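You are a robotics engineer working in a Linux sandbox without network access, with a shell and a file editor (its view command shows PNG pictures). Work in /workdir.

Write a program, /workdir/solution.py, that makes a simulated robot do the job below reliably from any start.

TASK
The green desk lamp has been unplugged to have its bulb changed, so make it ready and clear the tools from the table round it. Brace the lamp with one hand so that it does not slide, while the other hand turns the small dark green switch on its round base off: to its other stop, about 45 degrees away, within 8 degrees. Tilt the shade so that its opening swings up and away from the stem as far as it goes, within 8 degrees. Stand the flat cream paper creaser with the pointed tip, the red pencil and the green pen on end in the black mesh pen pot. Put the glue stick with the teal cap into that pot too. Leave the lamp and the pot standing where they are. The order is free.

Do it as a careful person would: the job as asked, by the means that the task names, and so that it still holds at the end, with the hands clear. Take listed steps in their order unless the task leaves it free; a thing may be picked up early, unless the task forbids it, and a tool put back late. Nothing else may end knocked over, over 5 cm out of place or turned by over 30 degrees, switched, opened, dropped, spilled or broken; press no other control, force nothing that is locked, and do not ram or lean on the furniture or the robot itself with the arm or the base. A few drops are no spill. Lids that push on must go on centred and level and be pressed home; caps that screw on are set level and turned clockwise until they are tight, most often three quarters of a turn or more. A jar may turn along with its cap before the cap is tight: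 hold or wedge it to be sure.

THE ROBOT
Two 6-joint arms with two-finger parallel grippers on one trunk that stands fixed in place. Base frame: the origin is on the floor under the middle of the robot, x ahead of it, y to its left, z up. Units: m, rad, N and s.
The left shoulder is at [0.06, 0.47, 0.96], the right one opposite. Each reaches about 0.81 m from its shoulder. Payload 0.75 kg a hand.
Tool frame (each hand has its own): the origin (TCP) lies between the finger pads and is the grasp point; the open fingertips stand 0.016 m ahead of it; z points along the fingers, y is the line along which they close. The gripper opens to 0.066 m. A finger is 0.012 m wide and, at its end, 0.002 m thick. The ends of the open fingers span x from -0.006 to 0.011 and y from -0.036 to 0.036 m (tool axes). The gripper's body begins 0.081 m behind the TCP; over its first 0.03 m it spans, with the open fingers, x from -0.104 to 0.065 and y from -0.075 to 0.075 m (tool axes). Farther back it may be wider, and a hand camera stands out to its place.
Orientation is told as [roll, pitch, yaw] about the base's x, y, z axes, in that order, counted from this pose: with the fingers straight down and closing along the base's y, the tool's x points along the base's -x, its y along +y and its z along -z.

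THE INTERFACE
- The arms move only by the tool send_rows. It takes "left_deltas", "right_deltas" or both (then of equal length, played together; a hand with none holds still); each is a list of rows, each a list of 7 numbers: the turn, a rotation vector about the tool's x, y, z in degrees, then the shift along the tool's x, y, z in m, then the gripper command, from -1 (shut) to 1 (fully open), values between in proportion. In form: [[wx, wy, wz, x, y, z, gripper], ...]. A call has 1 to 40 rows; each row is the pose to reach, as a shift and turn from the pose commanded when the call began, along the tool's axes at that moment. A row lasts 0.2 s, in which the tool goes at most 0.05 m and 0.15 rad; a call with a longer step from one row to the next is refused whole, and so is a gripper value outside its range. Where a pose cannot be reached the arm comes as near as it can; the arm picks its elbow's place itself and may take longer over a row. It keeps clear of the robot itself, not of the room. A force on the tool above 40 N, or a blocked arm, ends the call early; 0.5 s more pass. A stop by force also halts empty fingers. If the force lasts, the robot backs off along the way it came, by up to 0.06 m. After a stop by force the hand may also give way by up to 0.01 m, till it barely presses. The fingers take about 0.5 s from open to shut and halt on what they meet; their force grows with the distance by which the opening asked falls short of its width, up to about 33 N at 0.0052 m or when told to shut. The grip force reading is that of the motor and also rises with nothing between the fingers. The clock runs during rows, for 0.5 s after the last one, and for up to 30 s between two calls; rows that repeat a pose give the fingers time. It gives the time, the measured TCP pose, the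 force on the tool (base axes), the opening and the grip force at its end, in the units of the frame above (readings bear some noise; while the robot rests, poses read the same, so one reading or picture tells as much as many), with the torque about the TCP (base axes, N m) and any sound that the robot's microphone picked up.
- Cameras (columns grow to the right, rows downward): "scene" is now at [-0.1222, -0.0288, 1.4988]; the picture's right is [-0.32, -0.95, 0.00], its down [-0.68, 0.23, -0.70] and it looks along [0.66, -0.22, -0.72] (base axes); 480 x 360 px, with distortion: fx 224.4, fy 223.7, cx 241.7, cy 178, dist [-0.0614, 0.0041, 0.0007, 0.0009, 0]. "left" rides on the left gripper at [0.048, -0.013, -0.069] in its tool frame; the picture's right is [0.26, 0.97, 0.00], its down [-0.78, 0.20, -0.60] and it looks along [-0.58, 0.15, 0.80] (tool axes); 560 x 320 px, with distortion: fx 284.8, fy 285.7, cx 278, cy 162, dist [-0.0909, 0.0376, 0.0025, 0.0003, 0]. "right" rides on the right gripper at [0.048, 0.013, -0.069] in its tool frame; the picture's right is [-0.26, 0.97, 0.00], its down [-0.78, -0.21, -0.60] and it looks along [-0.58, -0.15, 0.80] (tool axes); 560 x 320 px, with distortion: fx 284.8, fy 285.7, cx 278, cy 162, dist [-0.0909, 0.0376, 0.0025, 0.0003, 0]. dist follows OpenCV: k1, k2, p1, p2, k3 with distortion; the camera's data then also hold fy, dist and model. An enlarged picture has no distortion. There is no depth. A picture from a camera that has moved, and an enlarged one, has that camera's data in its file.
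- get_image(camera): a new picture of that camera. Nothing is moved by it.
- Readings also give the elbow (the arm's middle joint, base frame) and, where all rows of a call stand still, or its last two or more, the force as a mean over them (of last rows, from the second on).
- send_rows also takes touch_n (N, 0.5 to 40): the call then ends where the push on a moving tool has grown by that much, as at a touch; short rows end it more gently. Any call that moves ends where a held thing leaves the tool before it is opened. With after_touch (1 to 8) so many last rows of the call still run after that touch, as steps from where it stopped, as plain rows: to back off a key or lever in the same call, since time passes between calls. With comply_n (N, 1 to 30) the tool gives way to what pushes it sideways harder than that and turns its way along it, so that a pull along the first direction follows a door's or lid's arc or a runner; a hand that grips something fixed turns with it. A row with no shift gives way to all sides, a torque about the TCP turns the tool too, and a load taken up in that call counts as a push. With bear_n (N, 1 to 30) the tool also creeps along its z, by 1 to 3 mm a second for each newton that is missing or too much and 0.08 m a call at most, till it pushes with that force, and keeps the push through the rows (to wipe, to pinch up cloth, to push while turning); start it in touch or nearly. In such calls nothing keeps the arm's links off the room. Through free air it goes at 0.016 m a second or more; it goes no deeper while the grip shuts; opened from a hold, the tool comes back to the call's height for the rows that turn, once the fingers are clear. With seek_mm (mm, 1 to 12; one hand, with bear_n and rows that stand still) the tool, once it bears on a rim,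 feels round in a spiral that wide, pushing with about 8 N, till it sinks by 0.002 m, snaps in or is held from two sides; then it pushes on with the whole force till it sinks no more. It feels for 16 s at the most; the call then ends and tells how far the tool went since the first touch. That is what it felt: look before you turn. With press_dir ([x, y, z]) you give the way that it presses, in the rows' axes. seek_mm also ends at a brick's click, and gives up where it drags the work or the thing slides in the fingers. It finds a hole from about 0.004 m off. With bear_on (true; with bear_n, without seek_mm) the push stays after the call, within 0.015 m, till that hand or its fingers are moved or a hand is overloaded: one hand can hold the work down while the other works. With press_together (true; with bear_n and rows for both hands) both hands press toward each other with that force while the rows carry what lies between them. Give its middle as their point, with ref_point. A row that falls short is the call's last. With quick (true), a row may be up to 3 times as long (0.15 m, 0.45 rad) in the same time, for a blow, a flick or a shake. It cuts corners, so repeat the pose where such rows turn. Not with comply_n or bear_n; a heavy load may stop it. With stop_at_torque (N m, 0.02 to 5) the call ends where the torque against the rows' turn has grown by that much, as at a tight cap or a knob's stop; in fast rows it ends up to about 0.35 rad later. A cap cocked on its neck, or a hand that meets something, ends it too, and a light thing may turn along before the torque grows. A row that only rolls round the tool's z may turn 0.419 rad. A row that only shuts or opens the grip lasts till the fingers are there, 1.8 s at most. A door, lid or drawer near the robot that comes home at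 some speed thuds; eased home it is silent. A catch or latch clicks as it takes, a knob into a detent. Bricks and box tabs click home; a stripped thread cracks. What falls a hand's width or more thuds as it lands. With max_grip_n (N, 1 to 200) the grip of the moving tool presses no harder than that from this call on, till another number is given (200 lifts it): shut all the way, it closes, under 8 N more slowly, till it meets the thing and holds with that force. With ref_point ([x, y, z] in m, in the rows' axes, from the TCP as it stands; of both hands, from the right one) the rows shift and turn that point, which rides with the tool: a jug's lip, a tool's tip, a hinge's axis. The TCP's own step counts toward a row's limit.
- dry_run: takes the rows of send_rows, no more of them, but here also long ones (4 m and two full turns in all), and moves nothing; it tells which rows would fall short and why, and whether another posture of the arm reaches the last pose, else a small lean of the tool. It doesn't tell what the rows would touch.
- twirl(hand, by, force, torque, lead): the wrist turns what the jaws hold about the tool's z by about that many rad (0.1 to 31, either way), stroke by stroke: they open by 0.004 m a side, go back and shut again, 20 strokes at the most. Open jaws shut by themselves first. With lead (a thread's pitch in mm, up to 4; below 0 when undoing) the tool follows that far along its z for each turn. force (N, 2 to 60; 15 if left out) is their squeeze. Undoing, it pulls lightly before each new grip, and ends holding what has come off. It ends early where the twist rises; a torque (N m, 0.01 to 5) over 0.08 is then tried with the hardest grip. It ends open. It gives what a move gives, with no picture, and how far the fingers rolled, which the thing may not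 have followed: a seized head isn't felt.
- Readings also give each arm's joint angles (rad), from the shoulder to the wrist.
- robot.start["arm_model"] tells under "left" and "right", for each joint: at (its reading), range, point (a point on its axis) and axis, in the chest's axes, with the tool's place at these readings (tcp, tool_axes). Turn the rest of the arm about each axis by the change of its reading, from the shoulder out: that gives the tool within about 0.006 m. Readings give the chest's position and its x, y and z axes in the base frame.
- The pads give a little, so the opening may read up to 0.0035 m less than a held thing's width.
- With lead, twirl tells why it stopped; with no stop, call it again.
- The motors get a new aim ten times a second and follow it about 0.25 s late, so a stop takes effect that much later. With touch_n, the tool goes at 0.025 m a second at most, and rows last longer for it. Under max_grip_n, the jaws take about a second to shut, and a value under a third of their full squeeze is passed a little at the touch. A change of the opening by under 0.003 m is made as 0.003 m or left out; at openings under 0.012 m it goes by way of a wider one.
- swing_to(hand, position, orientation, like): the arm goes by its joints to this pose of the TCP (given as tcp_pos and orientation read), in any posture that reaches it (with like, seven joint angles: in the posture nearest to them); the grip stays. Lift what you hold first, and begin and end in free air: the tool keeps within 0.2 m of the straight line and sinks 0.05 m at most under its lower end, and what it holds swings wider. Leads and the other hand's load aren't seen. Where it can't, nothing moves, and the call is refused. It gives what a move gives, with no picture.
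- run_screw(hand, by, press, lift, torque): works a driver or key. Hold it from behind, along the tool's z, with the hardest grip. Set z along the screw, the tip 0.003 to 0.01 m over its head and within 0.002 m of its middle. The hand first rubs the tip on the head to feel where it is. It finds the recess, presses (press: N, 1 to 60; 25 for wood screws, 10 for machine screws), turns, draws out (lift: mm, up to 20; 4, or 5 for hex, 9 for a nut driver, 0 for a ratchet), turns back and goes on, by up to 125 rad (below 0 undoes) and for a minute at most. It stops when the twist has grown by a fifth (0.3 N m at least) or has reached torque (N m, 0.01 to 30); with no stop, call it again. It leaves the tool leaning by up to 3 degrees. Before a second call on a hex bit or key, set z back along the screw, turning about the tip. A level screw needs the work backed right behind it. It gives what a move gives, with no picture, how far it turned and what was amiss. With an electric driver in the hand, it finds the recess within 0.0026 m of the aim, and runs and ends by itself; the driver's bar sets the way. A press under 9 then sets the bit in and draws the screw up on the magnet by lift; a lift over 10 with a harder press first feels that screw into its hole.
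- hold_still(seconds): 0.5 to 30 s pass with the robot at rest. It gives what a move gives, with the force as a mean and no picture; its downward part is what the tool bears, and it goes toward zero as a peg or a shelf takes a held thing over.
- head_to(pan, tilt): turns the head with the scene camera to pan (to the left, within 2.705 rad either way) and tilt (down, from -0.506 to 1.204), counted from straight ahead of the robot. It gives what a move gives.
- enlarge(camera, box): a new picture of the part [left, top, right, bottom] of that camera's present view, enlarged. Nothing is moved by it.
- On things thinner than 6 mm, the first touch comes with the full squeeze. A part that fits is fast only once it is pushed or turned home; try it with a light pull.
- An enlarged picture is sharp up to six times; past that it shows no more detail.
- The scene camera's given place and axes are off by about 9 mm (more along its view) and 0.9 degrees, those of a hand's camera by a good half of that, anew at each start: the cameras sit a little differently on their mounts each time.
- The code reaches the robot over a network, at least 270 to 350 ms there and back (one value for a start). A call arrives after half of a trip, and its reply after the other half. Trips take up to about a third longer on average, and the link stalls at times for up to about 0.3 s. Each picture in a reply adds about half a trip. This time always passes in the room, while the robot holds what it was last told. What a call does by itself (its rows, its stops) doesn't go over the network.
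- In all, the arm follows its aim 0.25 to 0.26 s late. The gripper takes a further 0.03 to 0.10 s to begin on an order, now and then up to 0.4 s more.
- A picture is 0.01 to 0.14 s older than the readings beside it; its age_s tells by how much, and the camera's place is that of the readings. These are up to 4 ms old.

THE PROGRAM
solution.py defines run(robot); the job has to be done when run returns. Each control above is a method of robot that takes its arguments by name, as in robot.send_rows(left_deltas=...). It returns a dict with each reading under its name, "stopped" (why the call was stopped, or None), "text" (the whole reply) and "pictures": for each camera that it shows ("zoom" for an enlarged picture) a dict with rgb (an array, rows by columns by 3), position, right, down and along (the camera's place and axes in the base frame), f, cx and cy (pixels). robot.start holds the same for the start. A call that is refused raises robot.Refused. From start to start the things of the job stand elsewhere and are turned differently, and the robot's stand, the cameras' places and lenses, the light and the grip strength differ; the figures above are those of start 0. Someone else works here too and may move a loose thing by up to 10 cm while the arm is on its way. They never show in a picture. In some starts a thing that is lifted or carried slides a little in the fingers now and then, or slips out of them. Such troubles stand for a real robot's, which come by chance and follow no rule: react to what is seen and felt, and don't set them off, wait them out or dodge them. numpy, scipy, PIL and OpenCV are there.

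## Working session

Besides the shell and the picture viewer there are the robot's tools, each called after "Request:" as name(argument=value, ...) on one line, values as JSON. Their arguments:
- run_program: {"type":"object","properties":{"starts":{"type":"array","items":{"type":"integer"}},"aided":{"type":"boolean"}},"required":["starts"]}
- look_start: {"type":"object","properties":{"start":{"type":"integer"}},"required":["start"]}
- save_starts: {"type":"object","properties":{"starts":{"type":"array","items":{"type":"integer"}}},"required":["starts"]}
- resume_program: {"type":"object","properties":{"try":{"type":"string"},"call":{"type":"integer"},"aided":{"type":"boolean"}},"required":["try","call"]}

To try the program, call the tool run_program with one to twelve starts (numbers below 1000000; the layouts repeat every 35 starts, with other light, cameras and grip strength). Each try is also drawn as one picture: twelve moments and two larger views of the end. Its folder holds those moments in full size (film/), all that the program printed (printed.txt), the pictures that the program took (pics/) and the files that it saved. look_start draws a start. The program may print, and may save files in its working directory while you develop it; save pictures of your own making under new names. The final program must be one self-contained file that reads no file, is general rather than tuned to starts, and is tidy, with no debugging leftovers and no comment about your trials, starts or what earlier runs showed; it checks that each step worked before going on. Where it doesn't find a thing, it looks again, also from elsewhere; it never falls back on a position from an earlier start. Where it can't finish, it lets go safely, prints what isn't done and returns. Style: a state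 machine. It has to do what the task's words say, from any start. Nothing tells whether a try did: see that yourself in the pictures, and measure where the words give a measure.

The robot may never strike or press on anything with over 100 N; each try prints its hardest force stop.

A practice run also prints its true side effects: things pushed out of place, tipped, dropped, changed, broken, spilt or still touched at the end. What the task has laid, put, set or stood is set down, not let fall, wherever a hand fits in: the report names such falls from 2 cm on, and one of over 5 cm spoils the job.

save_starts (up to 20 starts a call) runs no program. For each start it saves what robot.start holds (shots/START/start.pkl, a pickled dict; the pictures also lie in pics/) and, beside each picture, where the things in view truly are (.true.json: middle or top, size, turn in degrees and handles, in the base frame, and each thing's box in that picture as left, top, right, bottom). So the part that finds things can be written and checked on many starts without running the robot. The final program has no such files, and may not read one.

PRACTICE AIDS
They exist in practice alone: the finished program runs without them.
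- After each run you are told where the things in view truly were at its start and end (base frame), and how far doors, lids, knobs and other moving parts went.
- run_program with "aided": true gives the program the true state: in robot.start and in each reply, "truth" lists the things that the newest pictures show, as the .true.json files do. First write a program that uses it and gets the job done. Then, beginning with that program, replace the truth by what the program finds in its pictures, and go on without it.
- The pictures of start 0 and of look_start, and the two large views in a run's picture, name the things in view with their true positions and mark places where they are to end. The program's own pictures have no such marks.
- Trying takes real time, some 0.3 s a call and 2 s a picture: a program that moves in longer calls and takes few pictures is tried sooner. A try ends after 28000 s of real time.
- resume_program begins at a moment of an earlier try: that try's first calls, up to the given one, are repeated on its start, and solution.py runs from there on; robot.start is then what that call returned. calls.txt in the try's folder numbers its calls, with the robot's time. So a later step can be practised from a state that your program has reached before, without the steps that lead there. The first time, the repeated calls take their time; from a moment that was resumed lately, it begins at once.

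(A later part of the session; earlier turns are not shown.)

```bash
cd /workdir && cat src/30_things.py
```

```text
# ---------------------------------------------------------------- outlines

def outline_rows(points, colour, depth, tangent=0.0, outward=0.0, radius=0.0):
    """Places where a colour should end: beside a tangent by a radius, or in an outward direction.

    Sizes are given in mm; depth is how far the colour reaches inward from there.
    """
    rows = np.zeros((len(points), 12))
    rows[:, :3], rows[:, 3:6], rows[:, 6:9] = np.array(points) / 1000, tangent, outward
    rows[:, 9], rows[:, 10], rows[:, 11] = np.divide(radius, 1000), np.divide(depth, 1000), colour
    return rows


def flanks(start, end, radii, colour, count):
    """Both sides of a cone."""
    share = (np.arange(count) + 0.5) / count
    points, radius = start + share[:, None] * np.subtract(end, start), np.interp(share, [0, 1], np.broadcast_to(radii, 2))
    return np.concatenate([outline_rows(points, colour, radius, way * np.subtract(end, start), radius=radius) for way in (1, -1)])


def circle(height, radius, colour, depth, count, way=1):
    """A circle round the z axis with the colour inside it (way 1) or outside it (way -1)."""
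    spokes = ring(0, 1, count)
    return outline_rows(radius * spokes + height * UP, colour, depth, outward=way * spokes)


def band(start, end, radius, colour, count):
    """A coloured stretch of a rod that lies along x."""
    ends = outline_rows([(start, 0, 0), (end, 0, 0)], colour, 8, outward=[(-1, 0, 0), (1, 0, 0)])
    return np.r_[flanks((start, 0, 0), (end, 0, 0), radius, colour, count), ends]


def contrast(view, outline, origins, axes, reach):
    """For each pose and each row of the outline, how much the colour drops there; NaN if unseen."""
    points, tangent, outward = (outline[:, k:k + 3] @ np.swapaxes(axes, -1, -2) for k in (0, 3, 6))
    points = points + origins[:, None]
    rays = unit(points - view.position)
    across = unit(np.cross(tangent, rays) + outward - rays * (outward * rays).sum(-1, keepdims=True) + 1e-9)
    radius, depth, colour = outline[:, 9:10], outline[:, 10:11], outline[:, 11]
    return (view.colour_at(points + across * (radius - np.minimum(reach, depth)), colour)
            - view.colour_at(points + across * (radius + reach), colour))


def likeness(views, outline, origins, axes, reach):
    """How well an outline at each of these poses fits the pictures, summed over them."""
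    axes = np.broadcast_to(axes, (len(origins), 3, 3))
    return np.concatenate([sum(np.nansum(contrast(view, outline, origins[k:k + 2000], axes[k:k + 2000], reach), 1) for view in views)
                           for k in range(0, len(origins), 2000)]) / len(outline)


def evidence(views, outline, origin, axes):
    """The mean contrast over what is seen of an outline, and how many whole outlines that amounts to."""
    drops = np.array([contrast(view, outline, origin[None], axes[None], 0.0025) for view in views])
    seen = np.isfinite(drops).sum()
    return np.nansum(drops) / max(seen, 1), seen / len(outline)


def climb(score, guess, spread, reaches=(0.004, 0.003, 0.002, 0.002, 0.0015, 0.0015, 0.0012, 0.0012)):
    """The parameters near a guess at which score(parameters, reach) is highest."""
    rng = np.random.default_rng(0)
    guess, shape = np.array(guess, float), np.diag(np.square(spread))
    for reach in reaches:
        trials = rng.multivariate_normal(guess, shape, 60 * len(guess))
        trials[0] = guess
        best = trials[np.argsort(-score(trials, reach))[:6 * len(guess)]]
        step = best.mean(0) - guess
        guess, shape = guess + step, 0.1 * shape + np.atleast_2d(np.cov(best.T)) + 0.5 * np.outer(step, step)
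    return guess


def best_apart(trials, scores, spacing, count):
    """The best few trials that differ from each other by more than the spacing."""
    trials, chosen = trials[np.argsort(-scores)[:500]], []
    while len(trials) and len(chosen) < count:
        chosen.append(trials[0])
        trials = trials[np.any(np.abs(trials - trials[0]) > spacing, 1)]
    return chosen


def search(score, trials, spread, count=4):
    """The best parameters: the most promising trials are each refined."""
    peaks = np.array([climb(score, trial, spread) for trial in best_apart(trials, score(trials, 0.004), 3 * np.array(spread), count)])
    return peaks[score(peaks, 0.002).argmax()]


def sight(views, outline, poses, trials, spread, cost=lambda trials: 0, count=4):
    """The pose of a family that fits the pictures best, with the evidence for it."""
    def score(values, reach):
        return likeness(views, outline, *poses(values), reach) - cost(values)

    if len(trials) > 3000:
        trials = trials[np.argsort(cost(trials) - likeness(views, outline[::3], *poses(trials), 0.004))[:3000]]
    values = search(score, trials, spread, count)
    centre, axes = (part[0] for part in poses(values[None]))
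    clarity, seen = evidence(views, outline, centre, axes)
    return SimpleNamespace(values=values, centre=centre, axes=axes, clarity=clarity, seen=seen)


def scatter(spreads, count):
    """Trials strewn round zero, with zero itself first."""
    return np.random.default_rng(0).normal(size=(count, len(spreads))) * spreads * (np.arange(count) > 0)[:, None]


def spots(view, colour, z, step=4):
    """Where the patches of a colour in a picture would be, if they were at this height."""
    rows, columns = np.nonzero(blur(np.nan_to_num(view.colours[colour]), 1.5)[::step, ::step] > 0.35)
    return view.on_level(step * np.c_[columns, rows], z) if len(rows) else np.zeros((0, 3))


def on_table(xy, height=0.0):
    return np.c_[xy[:, :2], np.full(len(xy), TABLE + height)]


# ---------------------------------------------------------------- the things

class Lamp:
    """The desk lamp. Its own x points the way the shade swings; angles count from the stops to reach."""

    STEM = np.array([(0, 0, 55), (-3.5, 0.3, 133), (-13.4, 1.7, 203), (-22.9, 5, 263), (-25.1, 4.2, 303), (-17.1, 2.7, 348)])
    SHADE = np.array([(0, 19.8), (40.2, 23.8), (58.5, 40.8), (72.2, 44), (113.2, 53.9)])
    LEVER = np.array([(0, 2.8), (39, 3.7)])
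    # For each moving part: its pivot, its axis, and its own axes (z along the part) when at the stop.
    HINGES = {"shade": (np.array([0, 0, 0.375]), np.array([0, 1.0, 0]), about_y(-0.611) @ about_z(0.497) @ about_y(np.pi - 0.602)),
              "switch": (np.array([0.013, -0.0663, 0.024]), heading(-2.182), about_z(-0.611) @ about_y(1.143))}
    BODY = np.concatenate([circle(1, 85.5, LAMP_GREEN, 20, 40), circle(13.5, 85.5, LAMP_GREEN, 20, 40)]
                          + [flanks(a, b, 6, LAMP_GREEN, 4) for a, b in zip(STEM, STEM[1:])])
    OUTLINES = {"shade": np.concatenate([circle(t, r, LAMP_GREEN, 15, n) for (t, r), n in zip(SHADE[::2], (12, 24, 48))]
                                        + [flanks(t * UP, u * UP, (r, s), LAMP_GREEN, 6) for (t, r), (u, s) in (SHADE[:2], SHADE[3:])]),
                "switch": np.r_[flanks(2 * UP, 36 * UP, (2.6, 3.5), DARK_GREEN, 10), outline_rows([39 * UP], DARK_GREEN, 6, outward=UP)]}

    def __init__(self):
        self.place, self.found = np.zeros(3), False
        self.angles = {"shade": np.radians(36), "switch": np.radians(45)}

    def frame(self, place=None):
        place = self.place if place is None else place
        return place * [1, 1, 0] + TABLE * UP, about_z(place[..., 2])

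    def part_frame(self, part, angle=None, place=None):
        origin, axes = self.frame(place)
        pivot, axis, at_stop = self.HINGES[part]
        return origin + axes @ pivot, axes @ turn(np.multiply.outer(self.angles[part] if angle is None else angle, axis)) @ at_stop

    def part_cones(self, part, angle=None):
        origin, axes = self.part_frame(part, angle)
        profile = (self.SHADE if part == "shade" else self.LEVER) / 1000
        return [(origin + t * axes[:, 2], origin + u * axes[:, 2], r, s) for (t, r), (u, s) in zip(profile, profile[1:])]

    def base_cones(self):
        origin = self.frame()[0]
        return [(origin + low * UP, origin + high * UP, r, s)
                for low, high, r, s in ((0, 0.0135, 0.0855, 0.0855), (0.0135, 0.025, 0.0855, 0.062), (0.025, 0.058, 0.027, 0.012))]

    def stem_cones(self):
        origin, axes = self.frame()
        points = origin + self.STEM @ axes.T / 1000
        return [(a, b, 0.006, 0.006) for a, b in zip(points, points[1:])]

    def cones(self):
        return self.base_cones() + self.stem_cones() + self.part_cones("shade") + self.part_cones("switch")

    def score(self, views, trials, reach):
        """Trials hold x, y, yaw and the angles of the shade and the switch."""
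        place = trials[:, :3]
        return (2 * likeness(views, self.BODY, *self.frame(place), reach)
                + likeness(views, self.OUTLINES["shade"], *self.part_frame("shade", trials[:, 3], place), 1.5 * reach)
                + likeness(views, self.OUTLINES["switch"], *self.part_frame("switch", trials[:, 4], place), reach))

    def parameters(self):
        return np.r_[self.place, self.angles["shade"], self.angles["switch"]]

    def find(self, views):
        """Look for its base wherever the first view shows its colour. Tells whether it was found."""
        centres = spots(views[0], LAMP_GREEN, TABLE + 0.02, 6)
        if len(centres) == 0:
            return False
        centre = search(lambda xy, reach: likeness(views[:1], self.BODY[:80], on_table(xy), np.eye(3), 2 * reach), centres[:, :2], [0.004] * 2, 1)
        yaw, shade = combinations(np.arange(-np.pi, np.pi, 0.04), self.angles["shade"] + np.array([-0.1, 0, 0.1]))
        trials = np.c_[np.tile(centre, (len(yaw), 1)), yaw, shade, np.full(len(yaw), self.angles["switch"])]
        place = search(partial(self.score, views), trials, [0.002, 0.002, 0.07, 0.07, 1e-4], 6)[:3]
        if evidence(views[:1], self.BODY[:80], *self.frame(place))[0] < 0.3:
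            return False
        self.place, self.found = place, True
        return True

    def track(self, views):
        """Refine where the lamp stands. Tells whether it is still about there."""
        start, spread = self.parameters(), np.array([0.003, 0.003, 0.03])

        def score(places, reach):
            trials = np.c_[places, np.tile(start[3:], (len(places), 1))]
            return self.score(views, trials, reach) - 0.01 * length((places - start[:3]) / spread) ** 2

        self.place = climb(score, self.place, spread)
        clarity, seen = evidence(views, self.BODY[:80], *self.frame())
        return clarity > 0.3 or seen < 0.2

    def offset(self, view, spread):
        """By how much the lamp seems shifted to a hand's camera."""
        parts = [(self.BODY, *self.frame())] + [(self.OUTLINES[part], *self.part_frame(part)) for part in self.angles]

        def score(shifts, reach):
            return (sum(likeness([view], outline, origin + shifts, axes, reach * spread / 0.003) for outline, origin, axes in parts)
                    - 0.003 * (length(shifts) / spread) ** 2)

        return climb(score, np.zeros(3), [spread] * 3)

    def measure(self, part, views, spread):
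        """Measure a part's angle, its pivot being known to about the spread. Tells whether the pictures show it."""
        def poses(trials):
            pivot, axes = self.part_frame(part, trials[:, 0])
            return pivot + trials[:, 1:], axes

        trials = np.array(combinations(np.radians(np.arange(-9.0, 60, 3)), *[np.array([-spread, 0, spread])] * 3)).T
        best = sight(views, self.OUTLINES[part], poses, trials, [0.04] + [spread / 2] * 3,
                     lambda trials: 0.005 * (length(trials[:, 1:]) / spread) ** 2)
        if best.clarity * best.seen < 0.3:
            return False
        self.angles[part] = best.values[0]
        return True


class Pot:
    RADIUS, HEIGHT, FLOOR = 0.04, 0.098, 0.004
    OUTLINE = np.r_[circle(2, 39, BLACK, 8, 36), circle(96, 40, BLACK, 1.5, 24), circle(96, 36.5, BLACK, 1.5, 24, -1),
                    flanks(0 * UP, 96 * UP, 39, BLACK, 8)]

    def __init__(self):
        self.centre, self.found = np.zeros(3), False

    def cones(self):
        return [(self.centre, self.centre + self.HEIGHT * UP, self.RADIUS, self.RADIUS)]

    def wall_distance(self, points):
        offset = points - self.centre
        return np.hypot(length(offset[..., :2]) - self.RADIUS + 0.002, np.maximum(offset[..., 2] - self.HEIGHT + 0.002, 0)) - 0.002

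    def find(self, views):
        """Look for the pot near where it was, or else all over the table. Tells whether it was found."""
        around, extent = (self.centre[:2], [0.13, 0.13]) if self.found else (np.array([0.48, 0.0]), [0.3, 0.5])
        trials = around + np.array(combinations(*[np.arange(-half, half, 0.004) for half in extent])).T
        best = sight(views, self.OUTLINE, lambda xy: (on_table(xy), about_z(0 * xy[:, 0])), trials, [0.002] * 2,
                     lambda xy: 0.03 * self.found * ramp(length(xy - around), 0.005, 0.02))
        if best.clarity < 0.12 or best.seen < 0.4:
            return False
        self.centre, self.found = best.centre, True
        return True


class Tool:
    """A thing for the pot: a rod along its own x, with its width along y. Its place is "table", "hand", "pot" or None."""

    def __init__(self, name, size, holds, colour, colour_at, outline, stands=False):
        """Sizes in mm. It can be gripped at the holds along it; its main colour is centred on colour_at."""
        self.name, self.colour, self.colour_at, self.outline, self.stands = name, colour, colour_at / 1000, outline, stands
        (self.length, self.width, self.thickness), self.holds = np.array(size) / 1000, np.array(holds) / 1000
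        self.place, self.centre, self.axes = None, np.zeros(3), np.eye(3)

    def put(self, place, centre, axes):
        self.place, self.centre, self.axes = place, centre, axes

    def ends(self):
        return self.centre + np.outer([-0.5, 0.5], self.length * self.axes[:, 0])

    def upright(self):
        return self.axes[2, 0] > 0.7

    def cones(self):
        return [(*self.ends(), self.width / 2, self.width / 2)]

    def balls(self, centre, axes):
        count, reach = int(self.length / (0.007 + self.width / 3)), self.length / 2 - self.width / 2
        return np.c_[centre + np.outer(np.linspace(-reach, reach, count), axes[:, 0]), np.full(count, self.width / 2)]

    def resting(self, trials, upright):
        """Poses on the table for rows of x, y and yaw."""
        if upright:
            return on_table(trials, self.length / 2), about_z(trials[:, 2]) @ about_y(-np.pi / 2)
        return on_table(trials, self.thickness / 2), about_z(trials[:, 2])

    def sight_on_table(self, views):
        """The likeliest pose on the table, wherever the first view shows its colour."""
        found = [SimpleNamespace(clarity=0, seen=0)]
        for upright in (False, True)[:1 + self.stands]:
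            marks = spots(views[0], self.colour, TABLE + (self.length / 2 + self.colour_at if upright else self.thickness / 2))
            marks = marks[np.all((marks[:, :2] > TableMap.LOW) & (marks[:, :2] < TableMap.HIGH), 1)]
            if len(marks):
                index, yaw = combinations(np.arange(0, len(marks), 1 + len(marks) // 1500), [0.0] if upright else np.arange(0, 2 * np.pi, 0.09))
                trials = np.c_[(marks[index] - (not upright) * self.colour_at * heading(yaw))[:, :2], yaw]
                found.append(sight(views, self.outline, partial(self.resting, upright=upright), trials, [0.003, 0.003, 0.04], count=6))
                found[-1].clarity *= 1.15 if upright else 1
        return max(found, key=lambda one: one.clarity * one.seen)

    def sight_nearby(self, views):
        """The likeliest pose on the table close to the present one."""
        upright, spreads = self.upright(), np.array([0.006, 0.006, 0.05])
        start = np.r_[self.centre[:2], bearing(self.axes[:, 1]) - np.pi / 2]
        return sight(views, self.outline, lambda steps: self.resting(start + steps * [1, 1, not upright], upright),
                     scatter(spreads, 1500), spreads / 3, lambda steps: 0.005 * length(steps / spreads) ** 2)

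    def sight_in_grip(self, views, tcp, axes, grip):
        """The likeliest pose in the fingers, where it may have slid or swivelled from its last pose in the grip."""
        spreads = np.array([0.01, 0.003, 0.006, 0.2, 0.03])
        across = np.cross(grip[1][:, 0], [0, 1, 0])

        def poses(steps):
            swivel = turn(steps[:, 3:] @ [[0, 1, 0], across])
            return tcp + (PADS + steps[:, :3] + swivel @ (grip[0] - PADS)) @ axes.T, axes @ swivel @ grip[1]

        trials = np.r_[scatter(spreads / 3, 2000), scatter(1.5 * spreads, 8000)]
        return sight(views, self.outline, poses, trials, [0.002, 0.001, 0.002, 0.03, 0.01],
                     lambda steps: 0.02 * np.log1p((steps / spreads) ** 2).sum(1))

    def sight_in_pot(self, views, pot):
        """The likeliest pose in the pot, either end up: by where its foot stands and where it passes the rim's level."""
        room, rng = Pot.RADIUS - 0.002 - self.thickness / 2, np.random.default_rng(0)

        def poses(trials, way):
            along = unit(np.c_[trials[:, 2:4] - trials[:, :2], np.full(len(trials), Pot.HEIGHT - Pot.FLOOR)])
            across = unit(np.cross(along, heading(trials[:, 4])))
            foot = pot.centre + np.c_[trials[:, :2], np.full(len(trials), Pot.FLOOR)]
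            return foot + along * self.length / 2, np.stack([way * along, across, way * np.cross(along, across)], -1)

        def cost(trials):
            return 20 * np.maximum(length(trials[:, :4].reshape(-1, 2, 2)) - room, 0).sum(1)

        places = room * rng.uniform(size=(6000, 2, 1)) ** 0.3 * heading(rng.uniform(0, 2 * np.pi, (6000, 2)))[..., :2]
        trials = np.c_[places.reshape(-1, 4), rng.uniform(0, np.pi, len(places))]
        found = [sight(views, self.outline, partial(poses, way=way), trials, [0.004, 0.004, 0.002, 0.002, 0.4], cost, 3) for way in (1, -1)]
        return max(found, key=lambda one: one.clarity * one.seen)


def the_tools():
    """In the order in which they go into the pot: the short ones first, so that they stay out of the hand's way."""
    blade = np.array([(x, y * np.interp(x, [52, 85], [11, 1]), 0) for x in np.arange(-80, 81, 10) for y in (-1, 1)])
    creaser = np.r_[outline_rows(blade, WHITE, np.abs(blade[:, 1]), outward=np.sign(blade) * [0, 1, 0]),
                    outline_rows([(-85, y, 0) for y in (-6, -2, 2, 6)], WHITE, 10, outward=(-1, 0, 0))]
    return [Tool("glue stick", (97, 25, 25), (-35, 36), TEAL, 29, np.r_[flanks((-46, 0, 0), (6, 0, 0), 12, WHITE, 6),
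                                                              flanks((10, 0, 0), (46, 0, 0), 12.3, TEAL, 7),
                                                              circle(0, 12, TEAL, 10, 12)[:, [2, 0, 1, 5, 3, 4, 8, 6, 7, 9, 10, 11]]
                                                              + 0.045 * np.eye(12)[0]], stands=True),
            Tool("pen", (142, 10.4, 10), (-48, -38, 36, 46), PEN_GREEN, -21, np.r_[band(-62, 20, 5, PEN_GREEN, 10), band(20, 55, 4.8, BLACK, 4)]),
            Tool("paper creaser", (170, 22, 5), (-60, -45, 42), WHITE, -15, creaser),
            Tool("pencil", (172, 7.6, 7.4), (-56, -42, 42, 58), RED, 4, np.r_[band(-63, 71, 3.7, RED, 14), band(-76, -64, 3.7, WHITE, 1)])]


def cone_corners(start, end, start_radius, end_radius, margin=0.0):
    """Points whose hull is a cone, grown by a margin."""
    along = unit(end - start)
    across = unit(np.cross(along, [0.3, 0.9, 0.01]))
    spokes = turn(np.outer(np.linspace(0, 2 * np.pi, 16, endpoint=False), along)) @ across
    return np.r_[start - margin * along + (start_radius + margin) * spokes, end + margin * along + (end_radius + margin) * spokes]


class Clutter:
    """The room taken by the pale things on the table (cord, plug, bottles), carved out of several pictures."""

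    CELL, HEIGHT, LOOP_HEIGHT, LOOP_REACH = 0.005, 0.17, 0.11, 0.21

    def __init__(self, views, known_cones, lamp):
        self.low = np.r_[TableMap.LOW, TABLE + self.CELL]
        axes = [np.arange(low, high, self.CELL) for low, high in zip(self.low, np.r_[TableMap.HIGH, TABLE + self.HEIGHT])]
        points = np.stack(np.meshgrid(*axes, indexing="ij"), -1)
        votes = np.array([self.vote(view, points.reshape(len(points), -1, 3), known_cones, 0.08 if k else 0.3) for k, view in enumerate(views)])
        votes = votes.reshape(-1, *points.shape[:-1])
        possible, count = (votes >= 0).all(0), votes.sum(0)
        standing = np.logical_and.accumulate(possible & (count >= 2), 2)
        loop = (length((points - lamp)[..., :2]) < self.LOOP_REACH) & (points[..., 2] < TABLE + self.LOOP_HEIGHT)
        self.taken = standing | binary_propagation(standing & loop, np.ones((3, 3, 3)), possible & loop & (count + votes[0] >= 3))
        self.distances = distance_transform_edt(~self.taken) * self.CELL

    @staticmethod
    def vote(view, points, known_cones, least):
        """1 where a picture shows something pale, -1 where it shows something else, 0 where it can't tell."""
        bare = View(view.picture, view.position, view.axes, view.clear.copy()).hide([cone_corners(*cone, 0.002) for cone in known_cones])
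        pale = (np.nan_to_num(np.maximum(view.colours[WHITE], view.colours[TEAL])) > least).astype(np.uint8)
        pale = cv2.morphologyEx(pale, cv2.MORPH_OPEN, np.ones((3, 3), np.uint8))
        marks = cv2.dilate(pale, np.ones((3, 3), np.uint8)) + cv2.dilate(pale | (1 - bare.clear), np.ones((7, 7), np.uint8))
        marks, seen = bare.resample(points, marks)
        return (marks.astype(np.int8) - 1) * (seen & ((points - view.position) @ view.axes[:, 2] > 0.05))

    def distance(self, points):
        index = (points - self.low) / self.CELL
        inside = np.clip(np.round(index), 0, np.array(self.distances.shape) - 1).astype(int)
        return np.hypot(self.distances[inside[..., 0], inside[..., 1], inside[..., 2]], length(index - inside) * self.CELL)
```

```bash
cd /workdir && cat src/40_planning.py src/50_arm.py
```

```text
# ---------------------------------------------------------------- keeping clear

LEAST_GAP = 0.002
PLATFORM_FRONT, PLATFORM_TOP = 0.17, 0.835


def finger_balls(opening):
    """Balls (x, y, z, radius in tool axes) that fill the two fingers."""
    one = [(x, r, z, r) for z, r, xs in ((14, 2, (0.5, 6.5)), (7, 3, (-2, 8)), (-1, 4.5, (-4, 9.5)), (-11, 6.5, (-6, 11)),
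                                         (-23, 9, (-9, 12)), (-36, 11, (-13, 15)), (-51, 12, (-19, 0, 19)),
                                         (-68, 12, (-11, 11))) for x in xs]
    one = np.array(one) / 1000 + [0, opening / 2, 0, 0]
    return np.r_[one, one * [1, -1, 1, 1]]


def finger_solids(opening):
    """Corners of two wedges that cover the fingers with a little to spare."""
    sections = np.array([(18, -4, 10, 4), (-20, -20, 18, 21), (-58, -35, 33, 28)]) / 1000
    sections = np.concatenate([np.linspace(a, b, 6) for a, b in zip(sections, sections[1:])])
    wedge = np.array([(x, opening / 2 + y, z) for z, back, front, thick in sections for x in (back, front) for y in (-0.0025, thick)])
    return np.array([wedge, wedge * [1, -1, 1]])


def body_balls(side):
    """Balls that cover the rail, the two camera housings and the wrist with a little to spare."""
    rail = [(x, y, -88, 15) for x in (-12, 12) for y in np.linspace(-62, 62, 7)]
    housing = [(x, y, z, 19) for x, z in ((-77, -124), (-102, -113)) for y in (-12, 12)] + [(-48, 0, -130, 16)]
    camera = [(53, -13 * side, -82, 16), (33, -13 * side, -86, 9)]
    wrist = [(-6, 0, -120, 34), (0, 0, -160, 36), (0, 0, -200, 38)]
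    return (np.array(rail + housing + camera + wrist) + [0, 0, 0, 3]) / 1000


def hand_balls(side, opening):
    return np.r_[finger_balls(opening), body_balls(side)]


def arm_balls(side, q, carried):
    """Centres and radii of the balls of a whole arm; carried are those that ride on the tool."""
    tcp, axes, elbow, forearm = forward(side, q)
    hand = tcp[:, None] + carried[:, :3] @ np.swapaxes(axes, 1, 2)
    lower = elbow[:, None] + np.linspace(0, 0.26, 7)[:, None] * forearm[:, None, :, 2]
    upper = elbow[:, None] + np.array([0.2, 0.4, 0.6])[:, None] * (shoulder(side) - elbow)[:, None]
    return np.concatenate([hand, lower, upper], 1), np.r_[carried[:, 3], [0.05, 0.043, 0.041, 0.045, 0.055, 0.055, 0.047], [0.065] * 3]


def cone_distance(start, end, start_radius, end_radius, points):
    """Signed distance of points from a solid cone with flat ends."""
    size = length(end - start)
    offset = points - start
    along = offset @ ((end - start) / size)
    radial = np.sqrt(np.maximum(np.einsum("...i,...i", offset, offset) - along ** 2, 0))
    flare = (end_radius - start_radius) / size
    side = (radial - start_radius - flare * np.clip(along, 0, size)) / np.hypot(1, flare)
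    ends = np.maximum(-along, along - size)
    return np.hypot(np.maximum(side, 0), np.maximum(ends, 0)) + np.minimum(np.maximum(side, ends), 0)


def solids(cones):
    """Distance functions of cones."""
    return [partial(cone_distance, *cone) for cone in cones]


def table_distance(points):
    return points[..., 2] - TABLE


def platform_distance(points):
    return np.maximum(points[..., 0] - PLATFORM_FRONT, points[..., 2] - PLATFORM_TOP)


def balls_distance(centres, radii, points):
    squares = (points ** 2).sum(-1)[..., None] - 2 * points @ centres.T + (centres ** 2).sum(-1)
    return (np.sqrt(np.maximum(squares, 0)) - radii).min(-1)


class Space:
    """The room that one arm has to move in.

    Obstacles, targets and doubts are distance functions. The working balls among the carried
    ones may touch the targets; doubts are kept clear of where that can be done.
    """

    def __init__(self, side, carried, obstacles, targets, doubts, working):
        self.side, self.carried, self.obstacles, self.targets, self.doubts = side, carried, obstacles, targets, doubts
        self.working = np.flatnonzero(working)

    def clearance(self, q):
        q = np.asarray(q)
        flat = q.reshape(-1, 6)
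        gaps = [self.batch(flat[k:k + 400]) for k in range(0, len(flat), 400)]
        return np.concatenate(gaps or [np.zeros(0)]).reshape(q.shape[:-1])

    def batch(self, q):
        centres, radii = arm_balls(self.side, q, self.carried)

        def nearest(distances):
            return np.min([distance(centres) for distance in distances] + [np.ones(centres.shape[:2])], 0) - radii

        target, doubt = nearest(self.targets), nearest(self.doubts)
        target[:, self.working] = 1.0
        hand = len(self.carried)
        own = length(centres[:, :hand] - shoulder(self.side) + 0.04 * UP) - radii[:hand] - 0.11
        doubt = np.maximum(doubt, LEAST_GAP + 0.001 + 0.02 * doubt)
        return np.minimum(np.min([nearest(self.obstacles), target, doubt], (0, 2)), own.min(-1))

    def route(self, start, goal, margin=0.025):
        """Waypoints from start to goal that keep the margin, or as much of it as the two ends allow."""
        ends = np.array([start, goal])
        at_ends = self.clearance(ends)

        def passable(a, b):
            q = np.linspace(a, b, 2 + int(travel(a, b) / 0.012))
            needed = np.min([gap - 0.003 + 0.1 * travel(q, end) for gap, end in zip(at_ends, ends)], 0)
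            return np.all(self.clearance(q) > np.minimum(margin, needed))

        if passable(start, goal):
            return ends
        rng = np.random.default_rng(0)
        trees = [[(start,)], [(goal,)]]
        for attempt in range(1500):
            grown, other = trees[attempt % 2], trees[1 - attempt % 2]
            aim = start + rng.uniform() * (goal - start) + rng.normal(size=6) * [0.3, 0.4, 0.4, 0.5, 0.5, 0.5]
            aim = np.clip(aim, JOINT_LOW, JOINT_HIGH)
            branch = min(grown, key=lambda path: travel(path[-1], aim))
            aim = branch[-1] + (aim - branch[-1]) * min(1, rng.uniform(0.05, 0.3) / travel(branch[-1], aim))
            if not passable(branch[-1], aim):
                continue
            grown.append(branch + (aim,))
            link = min(other, key=lambda path: travel(path[-1], aim))
            if passable(aim, link[-1]):
                path = list(grown[-1] + link[::-1])[::1 - 2 * (attempt % 2)]
                short = [0]
                while short[-1] < len(path) - 1:
                    short.append(next(k for k in range(len(path) - 1, short[-1], -1)
                                      if k == short[-1] + 1 or passable(path[short[-1]], path[k])))
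                return np.array([path[k] for k in short])
        raise Trouble("there is no clear way for the arm")


def travel(a, b):
    """About how far the hand's parts go between two postures."""
    return length((np.asarray(a) - b) * [0.55, 0.55, 0.42, 0.18, 0.22, 0.12])


def solve_line(side, tcps, axes):
    """Joint angles along rows of poses (..., n), and the least room that they leave to the limits."""
    q, room = inverse(side, tcps, np.broadcast_to(axes, tcps.shape + (3,)))
    smooth = np.abs(np.diff(q, axis=-2)).max((-1, -2), initial=0) < 1.0
    return q, np.where(smooth, room.min(-1), -1.0)


def merit(room, gap):
    """How good a way is, from the room to the joints' limits and the gap to the surroundings."""
    good = (room > 0.02) & (gap > LEAST_GAP)
    return np.where(good, np.sqrt(np.clip(room / 0.3, 0, 1)) + 2 * np.sqrt(np.clip((gap - LEAST_GAP) / 0.018, 0, 1)), -np.inf)


def judge(side, tcps, axes, spaces, bonus=0.0, most=1500):
    """Joint angles and merit of many ways, each a few poses (ways, poses, 3) with a space for each pose."""
    q, room = solve_line(side, tcps, axes)
    hope = merit(room, 1.0) + bonus
    alive = np.argsort(-hope)[:min(most, np.isfinite(hope).sum())]
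    gap = np.zeros(len(q))
    gap[alive] = 1.0
    for k, space in reversed(list(enumerate(spaces))):
        gap[alive] = np.minimum(gap[alive], space.clearance(q[alive, k]))
        alive = alive[gap[alive] > LEAST_GAP]
    return q, merit(room, gap) + bonus


# ---------------------------------------------------------------- moving

class Servo:
    """Learns how far from its command each joint comes to rest: its sag, less the friction in its way."""

    # For each joint, in mrad: the offset, the sag per N m of load, the friction, and the friction per N m.
    EXPECTED = [(0, 0, 2.5, 0), (-3.4, 2.9, 10.8, 1.2), (0, 0, 8.5, 0), (0, 20, 4, 0), (0, 5, 6, 0), (0, 0, 6, 0)]
    SPREAD = [(2, 0, 1, 0), (3, 0.5, 2, 0.3), (2, 0.7, 2, 0), (5, 15, 2, 0), (2, 6, 2, 0), (4, 0, 2, 0)]
    DRIFT = [(3, 0, 1, 0), (4, 0, 2, 0), (4, 0, 1.5, 0), (9, 0, 1.5, 0), (4, 0, 1.5, 0), (8, 0, 1.5, 0)]

    def __init__(self, side):
        self.side, self.terms = side, np.array(self.EXPECTED) / 1000
        self.doubt = self.variances(self.SPREAD)

    @staticmethod
    def variances(spreads):
        return np.eye(4) * (np.array(spreads)[:, None] / 1000) ** 2

    def factors(self, q, direction):
        load = np.r_[0, joint_loads(self.side, q), 0]
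        return np.c_[np.ones(6), load, -direction, -direction * np.abs(load)]

    def offset(self, q, direction):
        return (self.factors(q, direction) * self.terms).sum(1)

    def learn(self, q, direction, offset, distance):
        """A Kalman step for the joints that have just moved."""
        self.doubt += self.variances(self.DRIFT) * (0.02 + distance)
        factors = self.factors(q, direction) * np.abs(direction)[:, None]
        link = np.einsum("jab,jb->ja", self.doubt, factors)
        gain = link / ((link * factors).sum(1, keepdims=True) + 0.0012 ** 2)
        self.terms += gain * np.clip(offset - self.offset(q, direction), -0.015, 0.015)[:, None]
        self.doubt -= gain[:, :, None] * link[:, None]


class Arm:
    """One arm, moved in calibrated joint angles with its sag and friction allowed for."""

    def __init__(self, rig, name):
        self.rig, self.name, self.side = rig, name, SIDES[name]
        self.servo = Servo(self.side)
        self.command, self.grip = self.read_joints(), 1.0
        self.way_out = []

    def read_joints(self):
        return np.delete(np.array(self.rig.state[self.name + "_joint angles"], float), 2)

    def joints(self):
        q = self.read_joints()
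        return q + self.rig.calibration.joint_errors(self.side, q)

    def pose(self):
        return forward(self.side, self.joints())[:2]

    def opening(self):
        return self.rig.state[self.name + "_opening"]

    def balls(self):
        centres, radii = arm_balls(self.side, self.joints()[None], hand_balls(self.side, self.opening()))
        return centres[0], radii

    def distance(self):
        """The distance function of this arm as it stands, with a margin."""
        centres, radii = self.balls()
        return partial(balls_distance, centres, radii + 0.012)

    def follow(self, waypoints, speed=0.2, free=True):
        """Go through waypoints, easing in and out, and let the joints relax there.

        Free means that the arm touches nothing, so that the servo can learn from the move.
        """
        waypoints = np.array(waypoints)
        marks = np.r_[0, np.cumsum(travel(waypoints[1:], waypoints[:-1]) + 1e-9)]
        count = int(np.ceil(1.5 * marks[-1] / (0.2 * speed)))
        ease = np.linspace(0, 1, count + 2)[1:]
        path = np.stack([np.interp(marks[-1] * ease ** 2 * (3 - 2 * ease), marks, q) for q in waypoints.T], -1)
        commands, turning_point, direction = [], waypoints[0], np.zeros(6)
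        for q in path:
            moved = np.abs(q - turning_point) > 0.002
            direction = np.where(moved, np.sign(q - turning_point), direction)
            turning_point = np.where(moved, q, turning_point)
            commands.append(self.command_for(q, direction))
        self.send(commands + [commands[-1], commands[-1], self.command_for(path[-1], 0.25 * direction)])
        if free and travel(path[-1], HOME) > 0.1:
            self.servo.learn(path[-1], direction, self.read_joints() - commands[-1], marks[-1])

    def command_for(self, q, direction):
        return q - self.rig.calibration.joint_errors(self.side, q) - self.servo.offset(q, direction)

    def send(self, commands):
        """Play joint commands as rows of tool poses."""
        fine = []
        for a, b in zip([self.command] + commands[:-1], commands):
            (p, q), (r, s) = forward(self.side, [a, b])[:2]
            steps = max(length(q - p) / 0.045, length(turn_vector(r.T @ s)) / 0.135, 1e-3)
            fine.extend(np.linspace(a, b, 1 + int(np.ceil(steps)))[1:])
        for k in range(0, len(fine), 40):
            origin, origin_axes = forward(self.side, self.command)[:2]
            tcps, axes = forward(self.side, fine[k:k + 40])[:2]
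            rows = np.c_[np.degrees(turn_vector(origin_axes.T @ axes)), (tcps - origin) @ origin_axes, np.full(len(tcps), self.grip)]
            reply = self.rig.call("send_rows", **{self.name + "_deltas": rows.tolist()})
            self.command = fine[k:k + 40][-1]
            if reply["stopped"]:
                self.command = self.read_joints()
                raise Trouble(f"the {self.name} arm was stopped: {reply['stopped']}")

    def anchor(self):
        """Command the home pose outright, so that the rows count from a known pose."""
        tcp, axes = forward(self.side, HOME)[:2]
        reply = self.rig.call("swing_to", hand=self.name, position=tcp.tolist(), like=np.insert(HOME, 2, 0).tolist(),
                              orientation=Rotation.from_matrix(axes @ FINGERS_DOWN).as_euler("xyz").tolist())
        self.command = self.read_joints() if reply["stopped"] else HOME

    def settle(self, goal, tolerance=0.0015):
        """Nudge the arm until the tool rests at this posture."""
        for _ in range(3):
            if length(self.pose()[0] - forward(self.side, goal)[0]) < tolerance:
                break
            self.follow([self.joints(), goal])

    def line(self, tcp, axes=None, speed=0.08, settle=False, free=True):
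        """Move the tool straight to a pose."""
        start, start_axes = self.pose()
        axes = start_axes if axes is None else axes
        share = np.linspace(0, 1, 9)[:, None]
        q, room = solve_line(self.side, start + share * (tcp - start),
                             start_axes @ turn(share * turn_vector(start_axes.T @ axes)))
        if room < -0.06:
            raise Trouble(f"the {self.name} arm can't go that way")
        self.follow(q, speed, free)
        if settle:
            self.settle(q[-1])

    def press_along(self, postures, speed=0.03):
        """Go through postures against a resistance, adding to each aim what the arm lags by, within bounds."""
        aim, lag = self.joints(), 0
        for q in postures:
            self.follow([aim, q + lag], speed, free=False)
            aim = q + lag
            lag = (aim - self.joints()) * min(1, 0.022 / travel(aim, self.joints()))

    def holds(self):
        return self.grip == -1 and self.opening() > EMPTY

    def back_off(self):
        """Take the noted way out from among the things."""
        while self.way_out:
            self.line(self.pose()[0] + self.way_out.pop(0), free=False)

    def set_opening(self, opening):
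        self.grip = float(np.clip(2 * opening / MAX_OPENING - 1, -1, 1))
        self.send([self.command] * 4)


class Rig:
    """The robot with its latest readings, its cameras and their calibration."""

    def __init__(self, robot):
        self.robot, self.state = robot, robot.start
        self.calibration = Calibration()
        self.arms = {name: Arm(self, name) for name in SIDES}
        self.overview, self.table = None, None
        for name, side in SIDES.items():
            picture = robot.start["pictures"][name]
            axes = Rotation.from_euler("xyz", robot.start[name + "_orientation"]).as_matrix() @ FINGERS_DOWN
            self.calibration.mount[side] = (axes.T @ (picture["position"] - np.array(robot.start[name + "_tcp_pos"])),
                                            axes.T @ camera_axes(picture))

    def call(self, control, **arguments):
        try:
            reply = getattr(self.robot, control)(**arguments)
        except self.robot.Refused as refusal:
            raise Trouble(f"{control} was refused: {refusal}") from refusal
        if "clock" in reply:
            self.state = reply
        return reply

    def picture(self, camera):
        return self.call("get_image", camera=camera)["pictures"][camera]

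    def arm_solids(self, arms):
        corners = unit(np.array(combinations(*[[-1, 0, 1]] * 3)).T + 1e-9)
        return [centre + 1.05 * radius * corners for arm in arms for centre, radius in zip(*arm.balls())]

    def close_up(self, points, least=84):
        """An enlarged scene picture that holds these points."""
        view = self.calibration.scene_view(self.overview)
        pixels = view.project(np.reshape(points, (-1, 3)))
        width = min(max(least, *(np.ptp(pixels, axis=0) * [1, 4 / 3])), view.size[0])
        half = np.array([width / 2, width * 3 / 8])
        middle = np.clip((pixels.min(0) + pixels.max(0)) / 2, half, view.size - half)
        box = np.round(np.r_[middle - half, middle + half]).astype(int).tolist()
        picture = self.call("enlarge", camera="scene", box=box)["pictures"]["zoom"]
        return self.calibration.scene_view(picture).hide(self.arm_solids(self.arms.values()))

    def tiles(self, xs, ys):
        """Enlarged pictures of the table between these lines."""
        return [self.close_up([(x, y, TABLE) for x in depth for y in (width[0] - 0.015, width[1] + 0.015)])
                for depth in zip(xs, xs[1:]) for width in zip(ys, ys[1:])]

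    def map_table(self):
        self.call("head_to", pan=0.0, tilt=0.85)
        self.overview = self.picture("scene")
        self.table = TableMap(self.tiles([0.19, 0.44, 0.8], [-0.53, -0.26, 0.01, 0.28, 0.55]))

    def hand_look(self, arm):
        """A hand picture; where it shows enough of the table, it also refines the calibration."""
        picture, q = self.picture(arm.name), arm.read_joints()
        clear = View(picture, *self.calibration.camera_in_tool(arm.side)).hide(finger_solids(arm.opening())).clear
        self.calibration.register(arm.side, q, picture, clear, self.table, self.overview)
        others = [other for other in self.arms.values() if other is not arm]
        return View(picture, *self.calibration.hand_pose(arm.side, q), clear).hide(self.arm_solids(others))
```

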